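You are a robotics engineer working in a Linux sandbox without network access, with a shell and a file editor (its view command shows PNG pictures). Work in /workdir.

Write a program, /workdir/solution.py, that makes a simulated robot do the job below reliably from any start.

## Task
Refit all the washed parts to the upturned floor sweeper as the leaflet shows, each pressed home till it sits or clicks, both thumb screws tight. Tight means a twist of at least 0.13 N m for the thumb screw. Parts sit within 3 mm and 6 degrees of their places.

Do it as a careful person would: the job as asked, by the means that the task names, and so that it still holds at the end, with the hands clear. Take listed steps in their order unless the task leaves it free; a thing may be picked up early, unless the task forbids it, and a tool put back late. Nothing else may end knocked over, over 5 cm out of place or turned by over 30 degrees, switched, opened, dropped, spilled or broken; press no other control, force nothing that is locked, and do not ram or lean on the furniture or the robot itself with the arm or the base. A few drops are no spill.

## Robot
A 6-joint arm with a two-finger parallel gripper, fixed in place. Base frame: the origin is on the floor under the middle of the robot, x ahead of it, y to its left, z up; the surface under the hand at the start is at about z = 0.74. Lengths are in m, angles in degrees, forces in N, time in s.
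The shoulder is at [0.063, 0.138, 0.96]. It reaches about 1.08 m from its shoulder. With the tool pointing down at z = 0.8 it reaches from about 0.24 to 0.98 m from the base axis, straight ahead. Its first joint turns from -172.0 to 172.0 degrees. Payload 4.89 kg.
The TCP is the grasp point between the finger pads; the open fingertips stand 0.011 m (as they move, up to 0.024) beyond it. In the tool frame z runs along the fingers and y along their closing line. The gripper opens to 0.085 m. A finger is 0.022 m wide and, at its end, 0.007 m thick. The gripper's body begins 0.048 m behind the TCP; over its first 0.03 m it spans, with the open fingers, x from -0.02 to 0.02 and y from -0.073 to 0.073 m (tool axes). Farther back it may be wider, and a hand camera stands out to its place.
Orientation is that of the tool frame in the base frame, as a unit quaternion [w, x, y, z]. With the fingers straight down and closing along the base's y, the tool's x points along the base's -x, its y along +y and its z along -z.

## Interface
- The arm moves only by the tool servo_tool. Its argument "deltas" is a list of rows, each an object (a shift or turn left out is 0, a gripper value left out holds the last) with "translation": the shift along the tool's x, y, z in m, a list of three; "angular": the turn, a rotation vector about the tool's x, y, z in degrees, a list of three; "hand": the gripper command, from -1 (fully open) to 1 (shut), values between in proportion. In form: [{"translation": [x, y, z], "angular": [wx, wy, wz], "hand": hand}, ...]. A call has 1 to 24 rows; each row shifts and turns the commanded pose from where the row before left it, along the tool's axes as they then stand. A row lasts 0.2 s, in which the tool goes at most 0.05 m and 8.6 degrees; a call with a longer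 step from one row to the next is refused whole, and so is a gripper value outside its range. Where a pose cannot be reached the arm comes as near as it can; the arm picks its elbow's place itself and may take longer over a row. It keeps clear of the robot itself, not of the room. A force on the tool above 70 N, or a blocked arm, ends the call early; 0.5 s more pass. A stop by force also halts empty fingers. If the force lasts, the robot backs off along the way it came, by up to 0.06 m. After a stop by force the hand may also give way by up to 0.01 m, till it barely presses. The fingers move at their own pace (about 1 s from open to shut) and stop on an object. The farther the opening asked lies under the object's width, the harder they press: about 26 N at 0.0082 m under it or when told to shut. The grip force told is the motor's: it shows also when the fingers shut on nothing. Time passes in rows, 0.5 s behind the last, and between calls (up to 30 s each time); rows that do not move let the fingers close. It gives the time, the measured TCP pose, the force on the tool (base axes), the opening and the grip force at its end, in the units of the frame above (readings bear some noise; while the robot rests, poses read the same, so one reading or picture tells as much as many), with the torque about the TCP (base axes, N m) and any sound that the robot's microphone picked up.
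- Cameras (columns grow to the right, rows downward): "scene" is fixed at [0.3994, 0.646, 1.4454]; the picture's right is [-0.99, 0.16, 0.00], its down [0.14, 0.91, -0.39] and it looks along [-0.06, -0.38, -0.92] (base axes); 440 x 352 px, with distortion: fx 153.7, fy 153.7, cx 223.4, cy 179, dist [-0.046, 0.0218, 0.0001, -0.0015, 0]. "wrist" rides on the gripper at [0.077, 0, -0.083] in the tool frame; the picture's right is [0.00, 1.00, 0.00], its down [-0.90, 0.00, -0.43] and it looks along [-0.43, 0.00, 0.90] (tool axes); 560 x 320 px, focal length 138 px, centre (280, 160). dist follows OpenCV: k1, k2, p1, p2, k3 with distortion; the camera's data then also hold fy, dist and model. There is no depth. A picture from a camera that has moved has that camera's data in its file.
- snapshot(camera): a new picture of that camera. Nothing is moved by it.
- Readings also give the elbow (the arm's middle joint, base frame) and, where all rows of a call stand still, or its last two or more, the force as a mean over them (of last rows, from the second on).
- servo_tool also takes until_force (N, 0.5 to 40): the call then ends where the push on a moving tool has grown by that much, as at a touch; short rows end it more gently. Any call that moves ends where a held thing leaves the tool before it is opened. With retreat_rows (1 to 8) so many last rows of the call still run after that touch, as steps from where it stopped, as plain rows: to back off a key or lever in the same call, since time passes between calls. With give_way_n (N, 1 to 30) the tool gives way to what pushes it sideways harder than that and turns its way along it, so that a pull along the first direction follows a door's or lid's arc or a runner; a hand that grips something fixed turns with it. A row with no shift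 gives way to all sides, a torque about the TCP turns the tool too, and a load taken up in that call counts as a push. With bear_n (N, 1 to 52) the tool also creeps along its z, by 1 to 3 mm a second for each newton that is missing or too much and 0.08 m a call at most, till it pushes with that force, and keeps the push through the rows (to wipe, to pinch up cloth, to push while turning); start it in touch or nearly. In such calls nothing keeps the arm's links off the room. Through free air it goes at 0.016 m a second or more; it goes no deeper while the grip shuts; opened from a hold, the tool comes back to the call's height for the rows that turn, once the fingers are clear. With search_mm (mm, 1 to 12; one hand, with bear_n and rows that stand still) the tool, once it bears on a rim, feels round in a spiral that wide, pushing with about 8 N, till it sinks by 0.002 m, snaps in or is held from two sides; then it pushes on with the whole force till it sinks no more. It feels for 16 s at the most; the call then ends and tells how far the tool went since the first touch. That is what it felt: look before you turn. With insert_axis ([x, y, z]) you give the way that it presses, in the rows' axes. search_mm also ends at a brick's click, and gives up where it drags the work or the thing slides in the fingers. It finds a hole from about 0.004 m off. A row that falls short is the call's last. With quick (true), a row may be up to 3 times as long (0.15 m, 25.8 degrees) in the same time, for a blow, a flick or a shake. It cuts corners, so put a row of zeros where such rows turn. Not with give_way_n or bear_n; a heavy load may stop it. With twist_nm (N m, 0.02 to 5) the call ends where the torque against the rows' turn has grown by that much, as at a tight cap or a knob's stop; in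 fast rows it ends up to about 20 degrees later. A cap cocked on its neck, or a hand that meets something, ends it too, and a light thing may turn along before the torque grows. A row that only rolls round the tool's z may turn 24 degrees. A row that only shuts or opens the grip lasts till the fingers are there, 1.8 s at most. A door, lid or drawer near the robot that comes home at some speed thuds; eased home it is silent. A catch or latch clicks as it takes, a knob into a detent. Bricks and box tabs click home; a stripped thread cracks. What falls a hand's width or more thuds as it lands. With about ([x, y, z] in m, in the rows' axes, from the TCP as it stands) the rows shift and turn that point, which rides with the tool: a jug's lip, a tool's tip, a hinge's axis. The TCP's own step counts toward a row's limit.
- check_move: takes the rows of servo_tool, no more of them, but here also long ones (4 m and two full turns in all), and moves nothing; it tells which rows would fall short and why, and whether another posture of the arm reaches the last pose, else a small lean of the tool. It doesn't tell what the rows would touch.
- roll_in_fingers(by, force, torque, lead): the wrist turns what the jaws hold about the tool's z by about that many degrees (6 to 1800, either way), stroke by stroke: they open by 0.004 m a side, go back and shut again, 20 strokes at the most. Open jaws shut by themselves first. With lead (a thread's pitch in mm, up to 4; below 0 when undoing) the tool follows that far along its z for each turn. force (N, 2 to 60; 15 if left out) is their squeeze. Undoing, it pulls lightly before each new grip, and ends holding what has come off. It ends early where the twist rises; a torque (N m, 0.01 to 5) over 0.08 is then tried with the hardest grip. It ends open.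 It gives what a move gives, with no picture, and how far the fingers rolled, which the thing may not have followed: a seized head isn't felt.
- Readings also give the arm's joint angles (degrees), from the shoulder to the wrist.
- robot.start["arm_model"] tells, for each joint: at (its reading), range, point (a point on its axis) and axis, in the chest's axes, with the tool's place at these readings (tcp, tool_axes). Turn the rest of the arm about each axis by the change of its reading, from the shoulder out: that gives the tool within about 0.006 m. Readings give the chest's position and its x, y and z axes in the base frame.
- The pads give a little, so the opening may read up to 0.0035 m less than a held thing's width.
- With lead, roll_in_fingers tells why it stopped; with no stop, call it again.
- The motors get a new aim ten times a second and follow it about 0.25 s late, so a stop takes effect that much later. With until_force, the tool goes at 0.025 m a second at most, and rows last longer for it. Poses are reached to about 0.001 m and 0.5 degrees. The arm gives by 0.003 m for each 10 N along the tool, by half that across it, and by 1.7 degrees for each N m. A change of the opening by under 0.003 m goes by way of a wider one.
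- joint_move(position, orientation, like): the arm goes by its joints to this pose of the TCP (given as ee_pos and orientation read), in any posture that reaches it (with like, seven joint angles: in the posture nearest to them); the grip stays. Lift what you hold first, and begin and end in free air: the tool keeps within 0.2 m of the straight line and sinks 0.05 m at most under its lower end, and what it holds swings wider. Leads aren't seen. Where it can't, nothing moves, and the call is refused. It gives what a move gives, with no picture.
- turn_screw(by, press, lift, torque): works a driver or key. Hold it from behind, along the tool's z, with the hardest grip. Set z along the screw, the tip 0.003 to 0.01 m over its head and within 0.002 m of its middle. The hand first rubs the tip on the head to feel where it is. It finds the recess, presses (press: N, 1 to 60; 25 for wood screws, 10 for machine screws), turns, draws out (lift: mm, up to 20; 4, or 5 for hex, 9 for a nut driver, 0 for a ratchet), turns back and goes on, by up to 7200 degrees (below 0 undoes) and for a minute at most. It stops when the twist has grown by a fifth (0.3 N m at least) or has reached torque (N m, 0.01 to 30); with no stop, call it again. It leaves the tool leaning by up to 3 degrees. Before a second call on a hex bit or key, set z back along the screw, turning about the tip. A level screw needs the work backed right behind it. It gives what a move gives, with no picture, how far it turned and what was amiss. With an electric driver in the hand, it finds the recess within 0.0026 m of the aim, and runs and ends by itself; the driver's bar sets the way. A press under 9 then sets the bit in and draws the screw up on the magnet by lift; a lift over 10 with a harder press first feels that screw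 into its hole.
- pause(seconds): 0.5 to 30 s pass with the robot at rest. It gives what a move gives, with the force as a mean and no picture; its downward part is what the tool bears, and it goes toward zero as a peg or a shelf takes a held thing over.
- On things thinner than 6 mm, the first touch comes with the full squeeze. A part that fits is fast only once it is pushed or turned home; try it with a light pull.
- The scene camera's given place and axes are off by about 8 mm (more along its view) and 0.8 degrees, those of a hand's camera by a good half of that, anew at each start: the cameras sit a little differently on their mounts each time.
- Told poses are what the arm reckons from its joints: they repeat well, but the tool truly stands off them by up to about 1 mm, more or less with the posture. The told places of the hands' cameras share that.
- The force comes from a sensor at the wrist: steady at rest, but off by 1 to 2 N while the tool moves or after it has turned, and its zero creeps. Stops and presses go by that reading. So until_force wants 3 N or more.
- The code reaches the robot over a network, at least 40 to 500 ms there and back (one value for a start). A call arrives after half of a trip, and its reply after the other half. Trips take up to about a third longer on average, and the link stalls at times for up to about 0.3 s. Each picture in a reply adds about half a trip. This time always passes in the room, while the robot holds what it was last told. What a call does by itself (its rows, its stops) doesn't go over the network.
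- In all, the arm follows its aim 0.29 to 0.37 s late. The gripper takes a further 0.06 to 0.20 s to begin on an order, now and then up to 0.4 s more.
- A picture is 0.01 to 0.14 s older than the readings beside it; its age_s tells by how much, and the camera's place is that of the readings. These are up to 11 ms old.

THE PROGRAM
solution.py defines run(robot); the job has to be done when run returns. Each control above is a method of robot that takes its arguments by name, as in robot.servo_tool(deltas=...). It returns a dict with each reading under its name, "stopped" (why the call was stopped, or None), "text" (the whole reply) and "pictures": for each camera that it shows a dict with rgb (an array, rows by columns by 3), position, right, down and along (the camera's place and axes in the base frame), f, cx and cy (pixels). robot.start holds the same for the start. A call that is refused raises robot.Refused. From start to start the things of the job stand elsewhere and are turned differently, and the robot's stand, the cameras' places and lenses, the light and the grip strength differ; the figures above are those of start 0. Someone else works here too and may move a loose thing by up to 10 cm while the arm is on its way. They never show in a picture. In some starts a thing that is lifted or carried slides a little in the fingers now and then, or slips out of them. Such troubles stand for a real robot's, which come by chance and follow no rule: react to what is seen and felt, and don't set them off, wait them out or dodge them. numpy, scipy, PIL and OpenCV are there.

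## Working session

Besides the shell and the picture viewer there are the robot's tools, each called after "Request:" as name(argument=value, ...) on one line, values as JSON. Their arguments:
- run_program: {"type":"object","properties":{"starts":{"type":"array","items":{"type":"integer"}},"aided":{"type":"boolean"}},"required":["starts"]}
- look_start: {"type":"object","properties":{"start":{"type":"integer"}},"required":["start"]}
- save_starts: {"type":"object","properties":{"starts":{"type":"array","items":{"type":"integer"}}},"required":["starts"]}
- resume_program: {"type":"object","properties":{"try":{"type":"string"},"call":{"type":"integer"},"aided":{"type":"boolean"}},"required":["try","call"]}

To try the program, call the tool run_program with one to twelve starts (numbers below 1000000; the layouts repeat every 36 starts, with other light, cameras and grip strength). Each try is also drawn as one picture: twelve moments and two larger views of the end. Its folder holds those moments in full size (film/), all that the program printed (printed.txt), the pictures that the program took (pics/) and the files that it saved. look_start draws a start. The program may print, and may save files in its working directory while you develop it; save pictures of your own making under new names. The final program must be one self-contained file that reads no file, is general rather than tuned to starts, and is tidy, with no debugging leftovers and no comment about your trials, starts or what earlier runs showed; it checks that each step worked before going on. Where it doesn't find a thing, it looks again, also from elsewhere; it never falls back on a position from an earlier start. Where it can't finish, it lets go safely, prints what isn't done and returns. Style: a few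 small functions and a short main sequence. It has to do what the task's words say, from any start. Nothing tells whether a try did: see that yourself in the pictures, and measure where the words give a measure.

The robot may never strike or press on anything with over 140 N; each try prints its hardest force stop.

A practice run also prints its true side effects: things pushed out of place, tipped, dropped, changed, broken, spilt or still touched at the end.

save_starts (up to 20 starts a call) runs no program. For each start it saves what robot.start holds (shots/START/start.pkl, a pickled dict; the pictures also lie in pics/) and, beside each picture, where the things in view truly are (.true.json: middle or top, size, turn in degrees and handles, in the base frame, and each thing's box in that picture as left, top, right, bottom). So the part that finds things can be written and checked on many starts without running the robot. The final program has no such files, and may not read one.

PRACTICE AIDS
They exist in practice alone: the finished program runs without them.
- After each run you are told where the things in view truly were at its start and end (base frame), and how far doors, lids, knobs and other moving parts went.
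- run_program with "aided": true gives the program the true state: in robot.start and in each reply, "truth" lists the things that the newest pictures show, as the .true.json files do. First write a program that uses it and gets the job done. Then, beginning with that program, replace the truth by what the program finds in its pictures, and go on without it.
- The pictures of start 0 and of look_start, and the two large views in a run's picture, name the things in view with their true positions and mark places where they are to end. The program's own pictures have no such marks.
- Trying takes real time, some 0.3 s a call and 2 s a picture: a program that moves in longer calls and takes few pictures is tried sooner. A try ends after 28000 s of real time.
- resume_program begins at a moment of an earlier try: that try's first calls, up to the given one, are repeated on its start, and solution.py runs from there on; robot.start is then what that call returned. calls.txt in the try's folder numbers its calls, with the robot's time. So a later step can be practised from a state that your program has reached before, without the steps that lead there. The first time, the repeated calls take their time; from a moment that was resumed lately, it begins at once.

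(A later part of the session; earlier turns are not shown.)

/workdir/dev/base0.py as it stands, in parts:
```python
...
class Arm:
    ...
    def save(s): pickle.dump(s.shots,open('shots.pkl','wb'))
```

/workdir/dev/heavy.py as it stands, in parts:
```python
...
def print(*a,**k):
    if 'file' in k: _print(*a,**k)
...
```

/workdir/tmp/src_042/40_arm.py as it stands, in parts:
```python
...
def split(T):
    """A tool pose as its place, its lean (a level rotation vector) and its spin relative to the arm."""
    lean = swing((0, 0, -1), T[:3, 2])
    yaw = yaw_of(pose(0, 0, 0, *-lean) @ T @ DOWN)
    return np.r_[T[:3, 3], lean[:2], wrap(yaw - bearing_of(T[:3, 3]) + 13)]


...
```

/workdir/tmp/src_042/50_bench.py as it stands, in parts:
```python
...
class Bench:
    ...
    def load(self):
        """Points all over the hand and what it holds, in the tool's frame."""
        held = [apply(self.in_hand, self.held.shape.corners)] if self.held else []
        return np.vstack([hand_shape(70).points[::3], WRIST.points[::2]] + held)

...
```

Request:
run_program(starts=[114,115,116,117,118,119,120,121,122,123,124,125])

```text
start 114: the program ran to its end; ended at 1276 s after 398 calls; force stops 0; side effects: none; picture: runs/042_start114/film.png
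truly, at the start (base frame, m): floor sweeper body middle [0.507, 0.428, 0.776], turned -46.0 degrees; roller bearing middle [0.175, 0.729, 0.754], turned 6.0 degrees; roller bearing middle [0.229, 0.744, 0.754], turned 73.0 degrees; brush roller middle [0.235, 0.56, 0.762], turned -45.0 degrees; battery pack middle [0.427, 0.673, 0.758], turned 117.0 degrees; battery cover middle [0.329, 0.642, 0.747], turned -43.0 degrees; pleated filter middle [0.754, 0.238, 0.757], turned -145.0 degrees; pleated filter middle [0.2, 0.817, 0.757], turned -83.0 degrees; wheel unit middle [0.917, 0.246, 0.769], turned 171.0 degrees; corner brush middle [0.338, 0.838, 0.751], turned 3.0 degrees; thumb screw middle [0.189, 0.474, 0.756], turned 180.0 degrees; wheel unit middle [0.718, 0.34, 0.769], turned 137.0 degrees; corner brush middle [0.807, 0.31, 0.751], turned -149.0 degrees; thumb screw middle [0.107, 0.628, 0.756], turned 120.0 degrees; roller guard middle [0.61, 0.135, 0.753], turned -40.0 degrees; wiper strip middle [0.66, 0.24, 0.753], turned -60.0 degrees
truly, at the end (base frame, m): floor sweeper body middle [0.505, 0.428, 0.776], turned -46.0 degrees; brush roller middle [0.516, 0.438, 0.79], turned 134.0 degrees; battery cover middle [0.46, 0.386, 0.809], turned 134.0 degrees; wheel unit middle [0.598, 0.354, 0.804], turned 134.0 degrees; corner brush middle [0.481, 0.289, 0.813], turned -46.0 degrees; thumb screw middle [0.416, 0.432, 0.809], turned -111.0 degrees; wheel unit middle [0.435, 0.525, 0.804], turned 134.0 degrees; corner brush middle [0.369, 0.423, 0.813], turned -172.0 degrees; thumb screw middle [0.504, 0.339, 0.809], turned 155.0 degrees; roller guard middle [0.516, 0.439, 0.807], turned -47.0 degrees; wiper strip middle [0.55, 0.472, 0.807], turned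 -46.0 degrees; front caster middle [0.418, 0.345, 0.811], turned 134.0 degrees; dust cup middle [0.579, 0.499, 0.792], turned 133.0 degrees; dust cup lid middle [0.578, 0.499, 0.818], turned -46.0 degrees; roller holder middle [0.223, 0.548, 0.753], turned -45.0 degrees; leaflet middle [0.749, 0.611, 0.873], turned -41.0 degrees
All parts are in place and both screws are tight. All latches hold.

start 115: the program ran to its end; ended at 2072 s after 580 calls; force stops 0; side effects: none; picture: runs/042_start115/film.png
truly, at the start (base frame, m): floor sweeper body middle [0.504, 0.484, 0.776], turned -39.0 degrees; roller bearing middle [0.333, 0.75, 0.754], turned 139.0 degrees; roller bearing middle [0.424, 0.784, 0.754], turned 109.0 degrees; brush roller middle [0.235, 0.622, 0.762], turned -46.0 degrees; battery pack middle [0.375, 0.826, 0.758], turned -169.0 degrees; battery cover middle [0.394, 0.663, 0.747], turned 46.0 degrees; pleated filter middle [0.916, 0.364, 0.757], turned 140.0 degrees; pleated filter middle [0.124, 0.745, 0.757], turned 103.0 degrees; wheel unit middle [0.732, 0.24, 0.769], turned 138.0 degrees; corner brush middle [0.295, 0.699, 0.751], turned -49.0 degrees; thumb screw middle [0.396, 0.962, 0.756], turned 137.0 degrees; wheel unit middle [0.736, 0.397, 0.769], turned -38.0 degrees; corner brush middle [0.81, 0.316, 0.751], turned -24.0 degrees; thumb screw middle [0.196, 0.869, 0.756], turned 122.0 degrees; roller guard middle [0.634, 0.188, 0.753], turned -52.0 degrees; wiper strip middle [0.788, 0.152, 0.753], turned 44.0 degrees
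truly, at the end (base frame, m): floor sweeper body middle [0.504, 0.484, 0.776], turned -40.0 degrees; roller bearing middle [0.452, 0.548, 0.786], turned -40.0 degrees; brush roller middle [0.513, 0.497, 0.79], turned 140.0 degrees; battery cover middle [0.464, 0.436, 0.809], turned -39.0 degrees; wheel unit middle [0.423, 0.572, 0.804], turned 141.0 degrees; corner brush middle [0.498, 0.355, 0.813], turned -156.0 degrees; thumb screw middle [0.514, 0.396, 0.809], turned 34.0 degrees; wheel unit middle [0.605, 0.422, 0.804], turned -39.0 degrees; corner brush middle [0.367, 0.451, 0.813], turned -40.0 degrees; thumb screw middle [0.415, 0.477, 0.809], turned -81.0 degrees; roller guard middle [0.514, 0.497, 0.807], turned -39.0 degrees; wiper strip middle [0.544, 0.533, 0.807], turned -39.0 degrees; front caster middle [0.427, 0.391, 0.811], turned -39.0 degrees; dust cup middle [0.569, 0.563, 0.792], turned -40.0 degrees; dust cup lid middle [0.569, 0.563, 0.818], turned -40.0 degrees; leaflet middle [0.726, 0.701, 0.873], turned -54.0 degrees
brush: it slipped out of the fingers
brush: it slipped out of the fingers
brush: it does not sit well in the fingers
All parts are in place and both screws are tight. All latches hold.

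start 116: the program ran to its end; ended at 1580 s after 500 calls; force stops 0; side effects: none; picture: runs/042_start116/film.png
truly, at the start (base frame, m): floor sweeper body middle [0.486, 0.522, 0.776], turned -44.0 degrees; roller bearing middle [0.203, 0.901, 0.754], turned 174.0 degrees; roller bearing middle [0.418, 0.788, 0.754], turned -99.0 degrees; brush roller middle [0.112, 0.909, 0.757], turned 45.0 degrees; battery pack middle [0.343, 0.763, 0.758], turned 174.0 degrees; battery cover middle [0.27, 0.715, 0.747], turned -37.0 degrees; pleated filter middle [0.728, 0.118, 0.757], turned -176.0 degrees; pleated filter middle [0.172, 0.797, 0.757], turned -73.0 degrees; wheel unit middle [0.875, 0.308, 0.769], turned 156.0 degrees; corner brush middle [0.324, 0.888, 0.751], turned -21.0 degrees; thumb screw middle [0.142, 0.722, 0.76], turned 17.0 degrees; wheel unit middle [0.718, 0.443, 0.769], turned -58.0 degrees; corner brush middle [0.806, 0.38, 0.751], turned 26.0 degrees; thumb screw middle [0.27, 0.651, 0.752], turned 51.0 degrees; roller guard middle [0.597, 0.2, 0.753], turned -42.0 degrees; wiper strip middle [0.602, 0.305, 0.753], turned -53.0 degrees
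truly, at the end (base frame, m): floor sweeper body middle [0.486, 0.522, 0.776], turned -44.0 degrees; brush roller middle [0.497, 0.534, 0.79], turned -45.0 degrees; battery cover middle [0.443, 0.477, 0.809], turned 136.0 degrees; wheel unit middle [0.581, 0.451, 0.804], turned 135.0 degrees; corner brush middle [0.467, 0.383, 0.813], turned -44.0 degrees; thumb screw middle [0.488, 0.433, 0.809], turned -24.0 degrees; wheel unit middle [0.413, 0.616, 0.804], turned -44.0 degrees; corner brush middle [0.358, 0.504, 0.813], turned 76.0 degrees; thumb screw middle [0.397, 0.523, 0.809], turned -126.0 degrees; roller guard middle [0.497, 0.534, 0.807], turned -44.0 degrees; wiper strip middle [0.53, 0.567, 0.807], turned -44.0 degrees; front caster middle [0.401, 0.436, 0.811], turned -44.0 degrees; dust cup middle [0.557, 0.595, 0.792], turned -44.0 degrees; dust cup lid middle [0.557, 0.596, 0.818], turned -45.0 degrees; leaflet middle [0.689, 0.727, 0.873], turned -47.0 degrees
battery: the fingers missed it
All parts are in place and both screws are tight. All latches hold.

start 117: the program ran to its end; ended at 1393 s after 424 calls; force stops 0; side effects: none; picture: runs/042_start117/film.png
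truly, at the start (base frame, m): floor sweeper body middle [0.438, 0.411, 0.776], turned -44.0 degrees; roller bearing middle [0.263, 0.782, 0.754], turned -32.0 degrees; roller bearing middle [0.257, 0.719, 0.754], turned 3.0 degrees; brush roller middle [0.164, 0.56, 0.762], turned -45.0 degrees; battery pack middle [0.363, 0.736, 0.758], turned -12.0 degrees; battery cover middle [0.247, 0.594, 0.747], turned -54.0 degrees; pleated filter middle [0.704, 0.126, 0.757], turned -57.0 degrees; pleated filter middle [0.064, 0.7, 0.757], turned -76.0 degrees; wheel unit middle [0.714, 0.018, 0.769], turned 62.0 degrees; corner brush middle [0.162, 0.748, 0.751], turned 67.0 degrees; thumb screw middle [0.074, 0.538, 0.756], turned 42.0 degrees; wheel unit middle [0.768, 0.374, 0.769], turned -41.0 degrees; corner brush middle [0.859, 0.313, 0.751], turned 174.0 degrees; thumb screw middle [0.232, 0.353, 0.756], turned -60.0 degrees; roller guard middle [0.549, 0.127, 0.753], turned -47.0 degrees; wiper strip middle [0.604, 0.252, 0.753], turned -34.0 degrees
truly, at the end (base frame, m): floor sweeper body middle [0.435, 0.414, 0.776], turned -46.0 degrees; brush roller middle [0.446, 0.425, 0.79], turned 135.0 degrees; battery cover middle [0.391, 0.371, 0.809], turned 134.0 degrees; wheel unit middle [0.364, 0.51, 0.804], turned 134.0 degrees; corner brush middle [0.296, 0.395, 0.813], turned -44.0 degrees; thumb screw middle [0.435, 0.325, 0.809], turned 15.0 degrees; wheel unit middle [0.529, 0.341, 0.804], turned -45.0 degrees; corner brush middle [0.416, 0.287, 0.813], turned -165.0 degrees; thumb screw middle [0.346, 0.417, 0.809], turned -161.0 degrees; roller guard middle [0.446, 0.426, 0.807], turned -46.0 degrees; wiper strip middle [0.48, 0.459, 0.807],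 turned -46.0 degrees; front caster middle [0.348, 0.33, 0.811], turned 134.0 degrees; dust cup middle [0.508, 0.486, 0.792], turned 135.0 degrees; dust cup lid middle [0.508, 0.486, 0.818], turned 134.0 degrees; leaflet middle [0.635, 0.617, 0.873], turned -45.0 degrees; roller holder middle [0.151, 0.548, 0.753], turned -45.0 degrees
All parts are in place and both screws are tight. All latches hold.

start 118: the program ran to its end; ended at 1369 s after 432 calls; force stops 0; side effects: none; picture: runs/042_start118/film.png
truly, at the start (base frame, m): floor sweeper body middle [0.551, 0.395, 0.776], turned -45.0 degrees; roller bearing middle [0.254, 0.734, 0.754], turned -178.0 degrees; roller bearing middle [0.415, 0.737, 0.754], turned -69.0 degrees; brush roller middle [0.305, 0.56, 0.762], turned -45.0 degrees; battery pack middle [0.494, 0.804, 0.758], turned -165.0 degrees; battery cover middle [0.47, 0.597, 0.747], turned -133.0 degrees; pleated filter middle [0.801, 0.171, 0.757], turned 31.0 degrees; pleated filter middle [0.298, 0.678, 0.757], turned -23.0 degrees; wheel unit middle [0.908, 0.349, 0.769], turned 45.0 degrees; corner brush middle [0.342, 0.778, 0.751], turned -164.0 degrees; thumb screw middle [0.443, 0.674, 0.756], turned 66.0 degrees; wheel unit middle [0.815, 0.378, 0.769], turned -60.0 degrees; corner brush middle [1.022, 0.321, 0.751], turned 66.0 degrees; thumb screw middle [0.313, 0.417, 0.756], turned 118.0 degrees; roller guard middle [0.689, 0.13, 0.753], turned -45.0 degrees; wiper strip middle [0.863, 0.056, 0.753], turned 121.0 degrees
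truly, at the end (base frame, m): floor sweeper body middle [0.552, 0.397, 0.776], turned -46.0 degrees; brush roller middle [0.564, 0.408, 0.79], turned 134.0 degrees; battery cover middle [0.507, 0.355, 0.809], turned 134.0 degrees; wheel unit middle [0.646, 0.323, 0.804], turned 134.0 degrees; corner brush middle [0.416, 0.391, 0.813], turned -166.0 degrees; thumb screw middle [0.552, 0.308, 0.809], turned -8.0 degrees; wheel unit middle [0.482, 0.493, 0.804], turned -46.0 degrees; corner brush middle [0.541, 0.261, 0.813], turned 74.0 degrees; thumb screw middle [0.463, 0.4, 0.809], turned 72.0 degrees; roller guard middle [0.564, 0.408, 0.807], turned -46.0 degrees; wiper strip middle [0.598, 0.441, 0.807], turned 134.0 degrees; front caster middle [0.465, 0.313, 0.811], turned -46.0 degrees; dust cup middle [0.626, 0.468, 0.792], turned -46.0 degrees; dust cup lid middle [0.625, 0.468, 0.818], turned -46.0 degrees; roller holder middle [0.294, 0.549, 0.753], turned -45.0 degrees
All parts are in place and both screws are tight. All latches hold.

start 119: the program ran to its end; ended at 1363 s after 420 calls; force stops 0; side effects: none; picture: runs/042_start119/film.png
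truly, at the start (base frame, m): floor sweeper body middle [0.466, 0.381, 0.776], turned -45.0 degrees; roller bearing middle [0.042, 0.625, 0.754], turned -110.0 degrees; roller bearing middle [0.367, 0.888, 0.754], turned -135.0 degrees; brush roller middle [0.191, 0.533, 0.762], turned -44.0 degrees; battery pack middle [0.404, 0.787, 0.758], turned 79.0 degrees; battery cover middle [0.301, 0.556, 0.747], turned -44.0 degrees; pleated filter middle [0.724, 0.102, 0.757], turned 138.0 degrees; pleated filter middle [0.258, 0.76, 0.757], turned -13.0 degrees; wheel unit middle [0.684, 0.318, 0.769], turned 148.0 degrees; corner brush middle [0.333, 0.682, 0.751], turned 122.0 degrees; thumb screw middle [0.236, 0.687, 0.756], turned 95.0 degrees; wheel unit middle [0.793, 0.228, 0.769], turned 137.0 degrees; corner brush middle [0.838, 0.319, 0.751], turned -37.0 degrees; thumb screw middle [0.263, 0.358, 0.756], turned 134.0 degrees; roller guard middle [0.576, 0.085, 0.753], turned -41.0 degrees; wiper strip middle [0.619, 0.15, 0.753], turned -48.0 degrees
truly, at the end (base frame, m): floor sweeper body middle [0.465, 0.382, 0.776], turned -45.0 degrees; brush roller middle [0.477, 0.393, 0.79], turned 135.0 degrees; battery cover middle [0.421, 0.338, 0.809], turned 135.0 degrees; wheel unit middle [0.394, 0.477, 0.804], turned 135.0 degrees; corner brush middle [0.338, 0.365, 0.813], turned 76.0 degrees; thumb screw middle [0.466, 0.293, 0.809], turned 15.0 degrees; wheel unit middle [0.56, 0.309, 0.804], turned 135.0 degrees; corner brush middle [0.444, 0.243, 0.813], turned -46.0 degrees; thumb screw middle [0.376, 0.384, 0.809], turned -111.0 degrees; roller guard middle [0.477, 0.393, 0.807], turned -45.0 degrees; wiper strip middle [0.51, 0.426, 0.807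], turned -46.0 degrees; front caster middle [0.379, 0.297, 0.811], turned -45.0 degrees; dust cup middle [0.538, 0.453, 0.792], turned -45.0 degrees; dust cup lid middle [0.538, 0.454, 0.818], turned -46.0 degrees; roller holder middle [0.179, 0.521, 0.753], turned -44.0 degrees
All parts are in place and both screws are tight. All latches hold.

start 120: the program ran to its end; ended at 1842 s after 564 calls; force stops 0; side effects: none; picture: runs/042_start120/film.png
truly, at the start (base frame, m): floor sweeper body middle [0.467, 0.451, 0.776], turned -47.0 degrees; roller bearing middle [0.353, 0.651, 0.754], turned -80.0 degrees; roller bearing middle [0.42, 0.697, 0.754], turned 160.0 degrees; brush roller middle [0.039, 0.645, 0.757], turned -47.0 degrees; battery pack middle [0.427, 0.925, 0.758], turned -104.0 degrees; battery cover middle [0.25, 0.65, 0.747], turned -46.0 degrees; pleated filter middle [0.727, 0.192, 0.757], turned -168.0 degrees; pleated filter middle [0.177, 0.837, 0.757], turned 56.0 degrees; wheel unit middle [0.961, 0.335, 0.769], turned -132.0 degrees; corner brush middle [0.3, 0.777, 0.751], turned -18.0 degrees; thumb screw middle [0.311, 0.686, 0.756], turned 29.0 degrees; wheel unit middle [0.78, 0.419, 0.769], turned 143.0 degrees; corner brush middle [0.834, 0.34, 0.751], turned 161.0 degrees; thumb screw middle [0.171, 0.491, 0.756], turned -151.0 degrees; roller guard middle [0.588, 0.149, 0.753], turned -40.0 degrees; wiper strip middle [0.713, 0.061, 0.753], turned 63.0 degrees
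truly, at the end (base frame, m): floor sweeper body middle [0.466, 0.451, 0.776], turned -47.0 degrees; brush roller middle [0.478, 0.462, 0.79], turned 132.0 degrees; battery cover middle [0.42, 0.409, 0.809], turned 133.0 degrees; wheel unit middle [0.558, 0.376, 0.804], turned 133.0 degrees; corner brush middle [0.326, 0.436, 0.813], turned -48.0 degrees; thumb screw middle [0.464, 0.362, 0.809], turned 72.0 degrees; wheel unit middle [0.397, 0.548, 0.804], turned -47.0 degrees; corner brush middle [0.444, 0.324, 0.813], turned -168.0 degrees; thumb screw middle [0.377, 0.456, 0.809], turned 129.0 degrees; roller guard middle [0.478, 0.462, 0.807], turned 133.0 degrees; wiper strip middle [0.512, 0.494, 0.807], turned -47.0 degrees; front caster middle [0.377, 0.369, 0.811], turned -47.0 degrees; dust cup middle [0.541, 0.521, 0.792], turned 132.0 degrees; dust cup lid middle [0.541, 0.52, 0.818], turned -47.0 degrees; roller holder middle [0.186, 0.583, 0.753], turned -45.0 degrees
guard: the fingers missed it
guard: it slipped out of the fingers
battery: it slipped out of the fingers
wheel: it does not sit well in the fingers
All parts are in place and both screws are tight. All latches hold.

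start 121: the program ran to its end; ended at 1418 s after 427 calls; force stops 0; side effects: none; picture: runs/042_start121/film.png
truly, at the start (base frame, m): floor sweeper body middle [0.324, 0.393, 0.776], turned 46.0 degrees; roller bearing middle [0.292, 0.662, 0.754], turned -61.0 degrees; roller bearing middle [0.231, 0.664, 0.754], turned 79.0 degrees; brush roller middle [0.082, 0.555, 0.762], turned -47.0 degrees; battery pack middle [0.241, 0.773, 0.758], turned 121.0 degrees; battery cover middle [0.169, 0.583, 0.747], turned -42.0 degrees; pleated filter middle [0.713, 0.089, 0.757], turned -110.0 degrees; pleated filter middle [0.026, 0.758, 0.757], turned 147.0 degrees; wheel unit middle [0.664, 0.394, 0.769], turned -23.0 degrees; corner brush middle [0.109, 0.717, 0.751], turned -22.0 degrees; thumb screw middle [0.261, 0.905, 0.756], turned 132.0 degrees; wheel unit middle [0.526, 0.279, 0.769], turned -100.0 degrees; corner brush middle [0.717, 0.21, 0.751], turned -134.0 degrees; thumb screw middle [-0.052, 0.709, 0.756], turned 27.0 degrees; roller guard middle [0.501, 0.114, 0.753], turned -40.0 degrees; wiper strip middle [0.505, 0.208, 0.753], turned -45.0 degrees
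truly, at the end (base frame, m): floor sweeper body middle [0.323, 0.394, 0.776], turned 45.0 degrees; roller bearing middle [0.256, 0.349, 0.786], turned 45.0 degrees; brush roller middle [0.312, 0.405, 0.79], turned -135.0 degrees; battery cover middle [0.367, 0.349, 0.809], turned -135.0 degrees; wheel unit middle [0.396, 0.489, 0.804], turned -135.0 degrees; corner brush middle [0.451, 0.377, 0.813], turned -80.0 degrees; thumb screw middle [0.412, 0.395, 0.809], turned 59.0 degrees; wheel unit middle [0.228, 0.322, 0.804], turned 45.0 degrees; corner brush middle [0.34, 0.266, 0.813], turned 165.0 degrees; thumb screw middle [0.322, 0.305, 0.809], turned -88.0 degrees; roller guard middle [0.312, 0.405, 0.807], turned 45.0 degrees; wiper strip middle [0.279, 0.439, 0.807], turned 45.0 degrees; front caster middle [0.409, 0.308, 0.811], turned -135.0 degrees; dust cup middle [0.251, 0.466, 0.792], turned 45.0 degrees; dust cup lid middle [0.251, 0.466, 0.818], turned -135.0 degrees; leaflet middle [0.556, 0.652, 0.873], turned -42.0 degrees
brush: it slipped out of the fingers
All parts are in place and both screws are tight. All latches hold.

start 122: the program ran to its end; ended at 1450 s after 459 calls; force stops 0; side effects: none; picture: runs/042_start122/film.png
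truly, at the start (base frame, m): floor sweeper body middle [0.466, 0.381, 0.776], turned -45.0 degrees; roller bearing middle [0.293, 0.607, 0.754], turned 179.0 degrees; roller bearing middle [0.367, 0.895, 0.754], turned -53.0 degrees; brush roller middle [0.19, 0.506, 0.762], turned -49.0 degrees; battery pack middle [0.419, 0.762, 0.758], turned -11.0 degrees; battery cover middle [0.265, 0.542, 0.747], turned -41.0 degrees; pleated filter middle [0.705, -0.052, 0.757], turned 24.0 degrees; pleated filter middle [0.097, 0.718, 0.757], turned 44.0 degrees; wheel unit middle [0.766, 0.204, 0.769], turned -28.0 degrees; corner brush middle [0.372, 0.659, 0.751], turned 53.0 degrees; thumb screw middle [0.142, 0.673, 0.756], turned -177.0 degrees; wheel unit middle [0.689, 0.299, 0.769], turned -44.0 degrees; corner brush middle [0.933, 0.163, 0.751], turned 163.0 degrees; thumb screw middle [0.279, 0.315, 0.756], turned 55.0 degrees; roller guard middle [0.586, 0.121, 0.753], turned -52.0 degrees; wiper strip middle [0.824, 0.328, 0.753], turned -26.0 degrees
truly, at the end (base frame, m): floor sweeper body middle [0.463, 0.38, 0.776], turned -45.0 degrees; brush roller middle [0.475, 0.391, 0.79], turned 135.0 degrees; battery cover middle [0.418, 0.336, 0.809], turned 134.0 degrees; wheel unit middle [0.558, 0.307, 0.804], turned -45.0 degrees; corner brush middle [0.335, 0.363, 0.813], turned 75.0 degrees; thumb screw middle [0.464, 0.291, 0.809], turned 160.0 degrees; wheel unit middle [0.391, 0.475, 0.804], turned -45.0 degrees; corner brush middle [0.445, 0.252, 0.813], turned -166.0 degrees; thumb screw middle [0.374, 0.382, 0.809], turned 26.0 degrees; roller guard middle [0.475, 0.391, 0.807], turned -45.0 degrees; wiper strip middle [0.508, 0.424, 0.807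], turned -46.0 degrees; front caster middle [0.377, 0.295, 0.811], turned 135.0 degrees; dust cup middle [0.536, 0.452, 0.792], turned 135.0 degrees; dust cup lid middle [0.536, 0.451, 0.818], turned 134.0 degrees; roller holder middle [0.177, 0.496, 0.753], turned -49.0 degrees; leaflet middle [0.681, 0.618, 0.873], turned -47.0 degrees
cup: the fingers missed it
All parts are in place and both screws are tight. All latches hold.

start 123: the program ran to its end; ended at 2143 s after 670 calls; force stops 0; side effects: none; picture: runs/042_start123/film.png
truly, at the start (base frame, m): floor sweeper body middle [0.472, 0.347, 0.776], turned 130.0 degrees; roller bearing middle [0.403, 0.759, 0.754], turned 154.0 degrees; roller bearing middle [0.352, 0.687, 0.754], turned 101.0 degrees; brush roller middle [0.199, 0.525, 0.762], turned -45.0 degrees; battery pack middle [0.255, 0.684, 0.758], turned -5.0 degrees; battery cover middle [0.337, 0.583, 0.747], turned 139.0 degrees; pleated filter middle [0.7, 0.17, 0.757], turned -35.0 degrees; pleated filter middle [0.396, 0.637, 0.757], turned -43.0 degrees; wheel unit middle [0.77, 0.351, 0.769], turned -41.0 degrees; corner brush middle [0.342, 0.8, 0.751], turned -94.0 degrees; thumb screw middle [0.171, 0.421, 0.756], turned 147.0 degrees; corner brush middle [0.792, 0.008, 0.751], turned 34.0 degrees; thumb screw middle [0.041, 0.656, 0.756], turned 157.0 degrees; roller guard middle [0.602, 0.047, 0.753], turned 122.0 degrees; wiper strip middle [0.668, 0.272, 0.753], turned 44.0 degrees; front caster middle [0.208, 0.8, 0.761], turned 131.0 degrees
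truly, at the end (base frame, m): floor sweeper body middle [0.476, 0.35, 0.776], turned 130.0 degrees; roller bearing middle [0.514, 0.279, 0.786], turned 130.0 degrees; brush roller middle [0.464, 0.341, 0.79], turned -50.0 degrees; battery cover middle [0.524, 0.391, 0.809], turned -50.0 degrees; wheel unit middle [0.539, 0.249, 0.804], turned -50.0 degrees; corner brush middle [0.497, 0.485, 0.813], turned -106.0 degrees; thumb screw middle [0.565, 0.341, 0.809], turned 156.0 degrees; wheel unit middle [0.388, 0.431, 0.804], turned -50.0 degrees; corner brush middle [0.616, 0.358, 0.813], turned 134.0 degrees; thumb screw middle [0.483, 0.439, 0.809], turned 74.0 degrees; roller guard middle [0.464, 0.34, 0.807], turned 130.0 degrees; wiper strip middle [0.427, 0.31, 0.807], turned -50.0 degrees; front caster middle [0.569, 0.428, 0.811], turned 130.0 degrees; dust cup middle [0.397, 0.285, 0.792], turned -50.0 degrees; dust cup lid middle [0.398, 0.286, 0.818], turned -50.0 degrees; leaflet middle [0.623, 0.633, 0.873], turned -49.0 degrees
roller: it does not sit well in the fingers
wiper: the fingers missed it
wiper: the fingers missed it
wiper: the fingers missed it
wiper: the fingers missed it
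wiper: the fingers missed it
wiper: the fingers missed it
wiper: the fingers missed it
wheel: it slipped out of the fingers
All parts are in place and both screws are tight. All latches hold.

start 124: the program ran to its end; ended at 1396 s after 434 calls; force stops 0; side effects: none; picture: runs/042_start124/film.png
truly, at the start (base frame, m): floor sweeper body middle [0.555, 0.003, 0.776], turned -87.0 degrees; roller bearing middle [0.705, 0.2, 0.754], turned 122.0 degrees; roller bearing middle [0.441, 0.435, 0.754], turned -71.0 degrees; brush roller middle [0.556, 0.219, 0.76], turned 176.0 degrees; battery pack middle [0.865, 0.356, 0.758], turned 3.0 degrees; battery cover middle [0.721, 0.283, 0.747], turned 180.0 degrees; pleated filter middle [0.816, -0.455, 0.757], turned -87.0 degrees; pleated filter middle [0.656, 0.443, 0.757], turned 173.0 degrees; wheel unit middle [0.657, -0.214, 0.769], turned 25.0 degrees; corner brush middle [0.595, 0.309, 0.751], turned -85.0 degrees; thumb screw middle [0.548, 0.376, 0.756], turned -56.0 degrees; wheel unit middle [0.683, -0.3, 0.769], turned -105.0 degrees; corner brush middle [0.632, -0.412, 0.751], turned -85.0 degrees; thumb screw middle [0.529, 0.291, 0.756], turned 145.0 degrees; roller guard middle [0.43, -0.329, 0.753], turned -91.0 degrees; wiper strip middle [0.502, -0.271, 0.753], turned -80.0 degrees
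truly, at the end (base frame, m): floor sweeper body middle [0.556, 0.006, 0.776], turned -87.0 degrees; brush roller middle [0.572, 0.007, 0.79], turned 93.0 degrees; battery cover middle [0.495, 0.003, 0.809], turned 93.0 degrees; wheel unit middle [0.565, 0.124, 0.804], turned 93.0 degrees; corner brush middle [0.438, 0.083, 0.813], turned -87.0 degrees; thumb screw middle [0.498, -0.062, 0.809], turned 9.0 degrees; wheel unit middle [0.579, -0.111, 0.804], turned -86.0 degrees; corner brush middle [0.459, -0.09, 0.813], turned 34.0 degrees; thumb screw middle [0.49, 0.066, 0.809], turned 150.0 degrees; roller guard middle [0.572, 0.007, 0.807], turned -86.0 degrees; wiper strip middle [0.619, 0.01, 0.807], turned -86.0 degrees; front caster middle [0.435, -0.002, 0.811], turned -87.0 degrees; dust cup middle [0.658, 0.012, 0.792], turned -87.0 degrees; dust cup lid middle [0.658, 0.012, 0.818], turned 94.0 degrees; roller holder middle [0.444, 0.28, 0.753], turned -90.0 degrees; leaflet middle [0.873, -0.027, 0.873], turned -86.0 degrees
filter: the fingers missed it
All parts are in place and both screws are tight. All latches hold.

start 125: the program ran to its end; ended at 1263 s after 389 calls; force stops 0; side effects: none; picture: runs/042_start125/film.png
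truly, at the start (base frame, m): floor sweeper body middle [0.42, 0.411, 0.776], turned -47.0 degrees; roller bearing middle [0.223, 0.824, 0.754], turned 163.0 degrees; roller bearing middle [0.05, 0.708, 0.754], turned 77.0 degrees; brush roller middle [0.164, 0.56, 0.762], turned -45.0 degrees; battery pack middle [0.321, 0.699, 0.758], turned 50.0 degrees; battery cover middle [0.24, 0.6, 0.747], turned -45.0 degrees; pleated filter middle [0.722, 0.187, 0.757], turned 35.0 degrees; pleated filter middle [0.321, 0.83, 0.757], turned -99.0 degrees; wheel unit middle [0.71, 0.091, 0.769], turned 136.0 degrees; corner brush middle [0.239, 0.723, 0.751], turned 123.0 degrees; thumb screw middle [0.322, 0.607, 0.756], turned 164.0 degrees; wheel unit middle [0.76, 0.469, 0.769], turned 120.0 degrees; corner brush middle [0.883, 0.129, 0.751], turned -107.0 degrees; thumb screw middle [0.107, 0.502, 0.756], turned -119.0 degrees; roller guard middle [0.554, 0.147, 0.753], turned -44.0 degrees; wiper strip middle [0.701, 0.366, 0.753], turned -35.0 degrees
truly, at the end (base frame, m): floor sweeper body middle [0.419, 0.411, 0.776], turned -47.0 degrees; roller bearing middle [0.376, 0.48, 0.786], turned -48.0 degrees; brush roller middle [0.43, 0.422, 0.79], turned 133.0 degrees; battery cover middle [0.373, 0.369, 0.809], turned 132.0 degrees; wheel unit middle [0.351, 0.509, 0.804], turned 133.0 degrees; corner brush middle [0.291, 0.399, 0.813], turned 72.0 degrees; thumb screw middle [0.417, 0.322, 0.809], turned 55.0 degrees; wheel unit middle [0.511, 0.335, 0.804], turned 132.0 degrees; corner brush middle [0.393, 0.273, 0.813], turned -47.0 degrees; thumb screw middle [0.33, 0.416, 0.809], turned 97.0 degrees; roller guard middle [0.431, 0.422, 0.807], turned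 -47.0 degrees; wiper strip middle [0.465, 0.454, 0.807], turned -47.0 degrees; front caster middle [0.33, 0.329, 0.811], turned -47.0 degrees; dust cup middle [0.494, 0.48, 0.792], turned 132.0 degrees; dust cup lid middle [0.494, 0.48, 0.818], turned 133.0 degrees; roller holder middle [0.151, 0.548, 0.753], turned -45.0 degrees
All parts are in place and both screws are tight. All latches hold.
```

```bash
cd /workdir; ls runs/042_start123 runs/042_start123/film; ls runs/042_start123/pics | wc -l; cat runs/042_start123/printed.txt | cut -c1-200; sed -n 150,300p runs/042_start123/calls.txt | cut -c1-120 | head -12
```

```text
runs/042_start123:
calls.txt
film
film.png
pics
printed.txt
solution.py

runs/042_start123/film:
00_0s.png
01_45s.png
02_124s.png
03_192s.png
04_293s.png
05_422s.png
06_633s.png
07_911s.png
08_1250s.png
09_1539s.png
10_1858s.png
11_2143s.png
352
roller: it does not sit well in the fingers
wiper: the fingers missed it
wiper: the fingers missed it
wiper: the fingers missed it
wiper: the fingers missed it
wiper: the fingers missed it
wiper: the fingers missed it
wiper: the fingers missed it
wheel: it slipped out of the fingers
All parts are in place and both screws are tight. All latches hold.
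150 398.1 s snapshot
151 401.9 s servo_tool
152 401.9 s snapshot
153 405.6 s servo_tool
154 405.7 s snapshot
155 422.1 s servo_tool
156 422.2 s snapshot
157 424.9 s servo_tool
158 425.0 s snapshot
159 427.1 s servo_tool
160 427.2 s snapshot
161 431.5 s servo_tool
```

View /workdir/runs/042_start123/film.png

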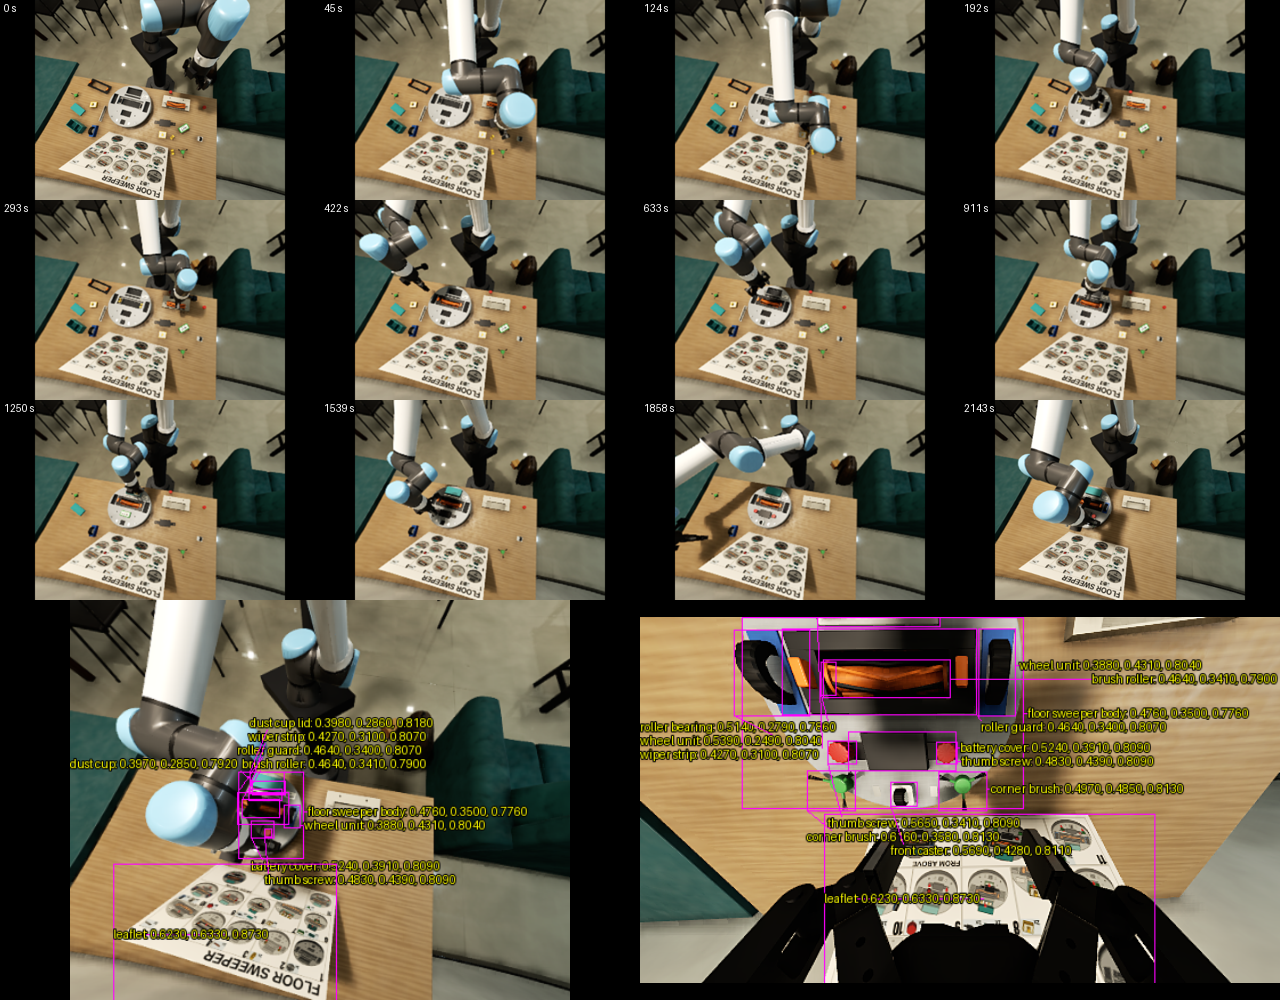

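```bash
cd /workdir && ls runs/042_start123/pics | head -8; cat runs/042_start123/pics/$(ls runs/042_start123/pics | grep json | sed -n 5p) | head -c 900; echo; ./py - <<'P'
import glob,json
calls=[l.split() for l in open('/workdir/runs/042_start123/calls.txt') if 'snapshot' in l]
fs=sorted(glob.glob('/workdir/runs/042_start123/pics/*wrist.json'))
print(len(calls),len(fs))
off=len(fs)-len(calls)
for c,f in list(zip(calls,fs[off:]))[0:125]:
    if float(c[1])>340 and float(c[1])<930: d=json.load(open(f)); print(c[0],c[1],f.split('/')[-1][:3],[round(v*1000) for v in d['position']],end=' | ')
P
cat src/35_find.py
```

```text
000_scene.json
000_scene.png
000_wrist.json
000_wrist.png
003_wrist.json
003_wrist.png
005_wrist.json
005_wrist.png
{"position": [0.4621, 0.399, 0.9736], "right": [0.9915, 0.1298, 0.0019], "down": [0.1167, -0.8981, 0.424], "along": [0.0567, -0.4201, -0.9057], "f": 138.1, "cx": 280.0, "cy": 160.0, "age_s": 0.126}
174 175
126 347.6 153 [412, 394, 923] | 140 374.5 168 [370, 238, 1000] | 142 378.9 170 [370, 356, 1000] | 150 398.1 179 [478, 216, 1012] | 152 401.9 181 [356, 239, 1013] | 154 405.7 183 [358, 363, 1013] | 156 422.2 186 [457, 178, 1000] | 158 425.0 188 [325, 399, 1000] | 160 427.2 190 [351, 262, 1000] | 162 431.6 192 [555, 378, 1000] | 164 434.4 194 [332, 187, 1001] | 166 436.6 196 [467, 244, 1000] | 168 457.6 199 [473, 224, 1013] | 170 461.4 201 [351, 245, 1014] | 172 465.2 203 [351, 370, 1014] | 180 492.5 212 [471, 227, 1013] | 182 496.3 214 [348, 247, 1013] | 184 500.1 216 [348, 371, 1013] | 186 512.4 219 [510, 190, 1000] | 188 515.2 221 [310, 354, 1000] | 190 517.4 223 [378, 237, 1001] | 192 522.0 225 [302, 229, 1000] | 194 524.8 227 [522, 423, 1000] | 196 527.0 229 [376, 354, 1000] | 204 575.9 238 [479, 225, 1014] | 206 579.7 240 [357, 246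, 1012] | 208 583.5 242 [358, 370, 1013] | 210 595.1 245 [505, 196, 1000] | 212 597.9 247 [307, 361, 1001] | 214 600.2 249 [374, 242, 1000] | 216 604.8 251 [296, 236, 1000] | 218 607.6 253 [520, 428, 1000] | 220 609.8 255 [373, 361, 1000] | 223 634.7 259 [478, 224, 1013] | 225 638.5 261 [356, 247, 1013] | 227 642.3 263 [356, 371, 1013] | 235 692.3 272 [479, 225, 1014] | 237 696.0 274 [356, 247, 1013] | 239 699.8 276 [358, 370, 1013] | 241 711.3 278 [507, 193, 1000] | 243 714.1 280 [310, 359, 1000] | 245 716.3 283 [375, 240, 1000] | 247 720.9 285 [298, 233, 1000] | 249 723.7 287 [523, 423, 1000] | 251 725.9 289 [376, 358, 1000] | 254 752.3 292 [480, 222, 1012] | 256 756.1 295 [357, 244, 1012] | 258 759.9 297 [359, 368, 1012] | 266 810.1 306 [480, 222, 1013] | 268 813.9 308 [357, 244, 1013] | 270 817.7 310 [358, 369, 1013] | 272 830.0 312 [505, 200, 1000] | 274 832.8 314 [307, 366, 1000] | 276 835.0 316 [373, 247, 1000] | 278 839.6 319 [296, 241, 1001] | 280 842.3 321 [520, 432, 1000] | 282 844.5 323 [373, 366, 1000] | 285 869.5 326 [480, 231, 1014] | 287 873.3 328 [357, 251, 1014] | 289 877.0 330 [357, 375, 1014] | 297 927.6 339 [480, 230, 1013] | # ---------------------------------------------------------------- finding things

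CELL = 4.0


def sweeper_pattern():
    points = grid(np.arange(-140, 141, 14), np.arange(-134, 141, 14), [0])
    points = points[norm(points) < 143]
    return points, np.any([(abs(points[:, 0] - x) < w / 2) & (abs(points[:, 1] - y) < d / 2) for w, d, x, y, _ in POCKETS], 0)


def leaflet_pattern():
    points = grid(np.linspace(-201, 201, 31), np.arange(8, 260, 14), [0])
    dark = np.any([norm(points - (u, v, 0)) < r for u, v, r in LEAFLET_PICTURES], 0)
    return apply(SHEET, points), dark


def match_pattern(pattern, views, centre, span, yaws, step):
    """How well a light and dark pattern matches the views at best, and its pose then, on the level of `centre`."""
    points, dark = pattern
    shades = [np.where(v.covered(), -1, np.sqrt(cv2.blur(v.smooth.min(2), (2, 2)))).astype(np.float32) for v in views]
    best = (-1.0, None)
    for _ in range(2):
        places = centre + grid(*[np.arange(-span, span + 1, step)] * 2, [0])
        for yaw in yaws:
            world, scores = (places[:, None] + apply(pose(rz=yaw), points)).astype(np.float32), 0
            for view, shade in zip(views, shades):
                seen = sample(shade, view.project(world), -1, cv2.INTER_NEAREST)
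                valid = seen >= 0
                count = valid.sum(1, keepdims=True) + 1e-6
                a = (seen - (seen * valid).sum(1, keepdims=True) / count) * valid
                b = ((dark * valid).sum(1, keepdims=True) / count - dark) * valid
                scores += (a * b).sum(1) / np.sqrt(((a * a).sum(1) + count[:, 0]) * len(dark) * dark.var()) / len(views)
            if scores.max() > best[0]:
                best = (scores.max(), pose(*places[scores.argmax()], rz=yaw))
        centre, span, step, yaws = best[1][:3, 3], 1.5 * step, step / 4, yaw_of(best[1]) + np.arange(-9, 10, 1.5)
    return best


def tint_of(sweeper, views):
    """The camera's colour cast, read off the sweeper's grey plate."""
    points, dark = sweeper_pattern()
    values = np.vstack([sample(v.smooth, v.project(apply(sweeper, points[~dark]))) for v in views])
    values = values[(values.mean(1) > 60) & (values.max(1) < 245)]
    return np.median(values / values.mean(1, keepdims=True), 0)


def ring_round(mask, width):
    return ~mask & (cv2.dilate(mask.astype(np.uint8), np.ones((2 * width + 1,) * 2)) > 0)


def likeness(shape, T, views, others):
    """How well the pictures bear out the shape at pose T, up to 1: by its colours within its outline and not around it, and by its edges."""
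    scores, weights, sums = [], [], np.array([0.0, 1.0, 1.0])
    for view in views:
        outline = view.project(apply(T, shape.corners))
        low, high = (np.clip(q, 0, np.array(view.rgb.shape[1::-1]) - 1) for q in (outline.min(0) - 5, outline.max(0) + 5))
        step = int(np.sqrt(np.prod(high - low)) / 110) + 1
        columns, rows = (np.arange(int(a), int(b) + 1, step) for a, b in zip(low, high))
        rays = view.rays(grid(rows, columns)[:, ::-1])
        depth, colours, edges = sketch(shape, inv(view.camera) @ T, rays, len(columns))
        behind = np.min([other.screen(inv(view.camera) @ place, rays) for other, place in others], 0) + 3
        behind[view.covered()[rows][:, columns].ravel()] = 0
        inner, shown = colours >= 0, behind >= depth
        ring = shown & ring_round(inner.reshape(len(rows), -1), 3).ravel()
        about = cv2.erode(depth.reshape(len(rows), -1), np.ones((5, 5))).ravel() < behind.clip(max=FAR)
        drawn, seen = edges[about], view.edges[rows][:, columns].ravel()[about]
        sums += [np.vdot(a, b).real for a, b in ((drawn, seen), (drawn, drawn), (seen, seen))]
        chances = view.chances(view.smooth[rows][:, columns].reshape(-1, 3))
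        patches = [chances[shown & (colours == c), c] for c in set(shape.colours) - {0}]
        sizes = np.sqrt([len(p) for p in patches]) + 1e-6
        scores.append(sum(p.sum() / s for p, s in zip(patches, sizes)) / sizes.sum()
                      - chances[ring, shape.colours[0]].sum() / (ring.sum() + 1))
        weights.append(np.sqrt((shown & inner).sum()) * (shown & inner).sum() / (inner.sum() + 1))
    return np.dot(scores, weights) / (sum(weights) + 1), sums[0] / np.sqrt(sums[1] * sums[2])


def best_views(shape, T, views, hidden, count=4):
    """The views in which the shape isn't hidden; of a long series, only the nearest."""
    centre = apply(T, shape.middle)
    ranked = []
    for view in sorted(views, key=lambda v: norm(v.camera[:3, 3] - centre)):
        points = apply(inv(view.camera) @ T, shape.points[::7])
        shown = view.inside(view.pixels(points))
        for other, place in [(view.hand, view.tool), *hidden]:
            shown &= other.screen(inv(view.camera) @ place, points) > 0.97
        if shown.mean() > 0.6:
            ranked.append(view)
    return ranked[:count] if len(views) > 6 else ranked


class Plan:
    """Several views of an area, as evidence for and against things of each colour that aren't known yet."""

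    def __init__(self, views, hidden):
        self.views, self.hidden = views, hidden
        self.shown = {view: (~view.covered(hidden)).astype(np.float32) for view in views}
        self.evidence = {view: (view.chances(view.smooth).transpose(2, 0, 1).copy() - 0.35) * self.shown[view] for view in views}

    def explain(self, shape, T, over=()):
        """Strike out the evidence that stems from a known thing, as far as the things over it leave it bare."""
        for view in self.views:
            bare = cv2.dilate(np.uint8(~view.covered(over)), np.ones((7, 7))) > 0
            for colour in set(shape.colours):
                layer = self.evidence[view][colour]
                layer[view.covered([(shape, T)], colour) & bare & (layer > 0)] = 0

    def merged(self, cells, colour):
        """The evidence for a colour at a grid of points, mostly from the views that look straight down on them."""
        total, weights = 0, 0.002
        for view in self.views:
            pixels = view.project(cells)
            weight = sample(self.shown[view], pixels) * unit(view.camera[:3, 3] - cells)[..., 2] ** 4
            total, weights = total + weight * sample(self.evidence[view][colour].clip(0) ** 0.5, pixels), weights + weight
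        return (total / weights) ** 2

    def table_outline(self, cells):
        wood = cv2.morphologyEx((self.merged(cells, 0) > 0.42).astype(np.uint8), cv2.MORPH_OPEN, np.ones((5, 5)))
        _, labels, stats, _ = cv2.connectedComponentsWithStats(wood)
        return cv2.boxPoints(cv2.minAreaRect(cells[(stats[labels, 4] > 0.1 * wood.sum()) & (wood > 0), :2].astype(np.float32)))

    def blobs(self, shape, cells, mask, count):
        """Cells over which the plainest patches of the shape's main colour show, alone or with its second colour."""
        heats = [mask * self.merged(cells + (0, 0, 0.6 * np.ptp(shape.corners[:, 2])), colour) for colour in shape.colours[:2]]
        main, second = (np.subtract(*[cv2.GaussianBlur(heat, (0, 0), k * shape.reach / CELL) for k in (0.45, 1.2)]).clip(0) for heat in heats)
        peaks = False
        for heat in (main, np.sqrt(main * second)):
            heat = heat * (heat == cv2.dilate(heat, np.ones((7, 7))))
            peaks |= heat >= max(0.01, heat.max() / 8, np.sort(heat, None)[-count])
        return cells[peaks]

    def match(self, shape, T, views, turns, shifts):
        """For each of these turns about the shape's middle, the best shift of pose T: (score, pose), the best first."""
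        centre, square = apply(T, shape.middle), grid([0], *[np.linspace(-1, 1, 29)] * 2)[:, ::-1]
        poses = [pose(*centre, *turn) @ pose(*-centre) @ T for turn in turns]
        scores = np.zeros((len(poses), len(shifts)))
        for view in views:
            rays = apply(inv(view.camera), centre) + (shape.reach + 8) * square
            pixels = view.pixels(rays[:, None] + shifts @ view.camera[:3, :3])
            seen = {c: sample(self.evidence[view][c], pixels) for c in set(shape.colours) - {0}}
            spacing = view.f * (shape.reach + 8) / 14 / max(rays[0, 2], 40)
            field = cv2.GaussianBlur((view.edges * self.shown[view])[..., None].view(np.float32), (0, 0), spacing / 2)
            edges = sample(field, pixels).view(np.complex64)[..., 0]
            for score, P in zip(scores, poses):
                _, colours, drawn = sketch(shape, inv(view.camera) @ P, rays, 29)
                own, ring = colours == shape.colours[0], ring_round(colours.reshape(29, 29) >= 0, 2).ravel()
                score += sum((colours == c) @ seen[c] for c in seen) - own.sum() * seen[shape.colours[0]][ring].clip(0).mean(0)
                score += 0.8 * spacing * (drawn.conj() @ edges).real
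        return sorted([(score.max(), shifted(P, *shifts[score.argmax()])) for score, P in zip(scores, poses)], key=lambda m: -m[0])

    def guesses(self, kind, point, effort):
        """Likely (score, pose) of a part near a point on its floor: upright (effort 0), on any side (1) or any way at all (2)."""
        shape, steps = SHAPES[kind], np.arange(-6, 7)
        rests = [shifted(T, *point) for T in attitudes(kind)[:None if effort else 1]]
        views, found = best_views(shape, rests[0], self.views, self.hidden, 3), []
        for T in rests:
            for yaws, step in ((range(0, 360, 15), 2 + shape.reach / 12), (range(-9, 10, 3), 1)):
                score, T = self.match(shape, T, views, grid([0], [0], yaws), step * grid(steps, steps, [0]))[0]
            found.append((score, T))
        if effort > 1:
            shifts = grid(*[3 * steps[::2]] * 2, np.arange(-36, 30 + shape.reach / 3, 6))
            for score, T in self.match(shape, rests[0], views, tumbles(kind), shifts)[:8]:
                for step in (10, 6, 3):
                    score, T = self.match(shape, T, views, step * grid(*[(-1, 0, 1)] * 3), grid(*[steps[::2]] * 3))[0]
                found.append((0.9 * score, T))
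        best = max(score for score, _ in found)
        return [(score, T) for n, (score, T) in enumerate(found) if score > 2 and (n == 0 or effort > 1 or score > 0.8 * best)]
```

```bash
cd /workdir && cat > pv <<'S'
#!/bin/bash
# pv RUN n... : montage of the wrist pictures of a run
cd /workdir; ./py - "$@" <<'P'
import sys
from PIL import Image
run,*ns=sys.argv[1:]
W=Image.new('RGB',(1120,320*((len(ns)+1)//2)))
for i,n in enumerate(ns): W.paste(Image.open(f'/workdir/runs/{run}/pics/{int(n):03d}_wrist.png'),(i%2*560,i//2*320))
W.save('/workdir/tmp/a.png')
P
S
chmod +x pv; ./pv 042_start123 168 170 181 188 192 240 328 330
```

```text
(no output)
```

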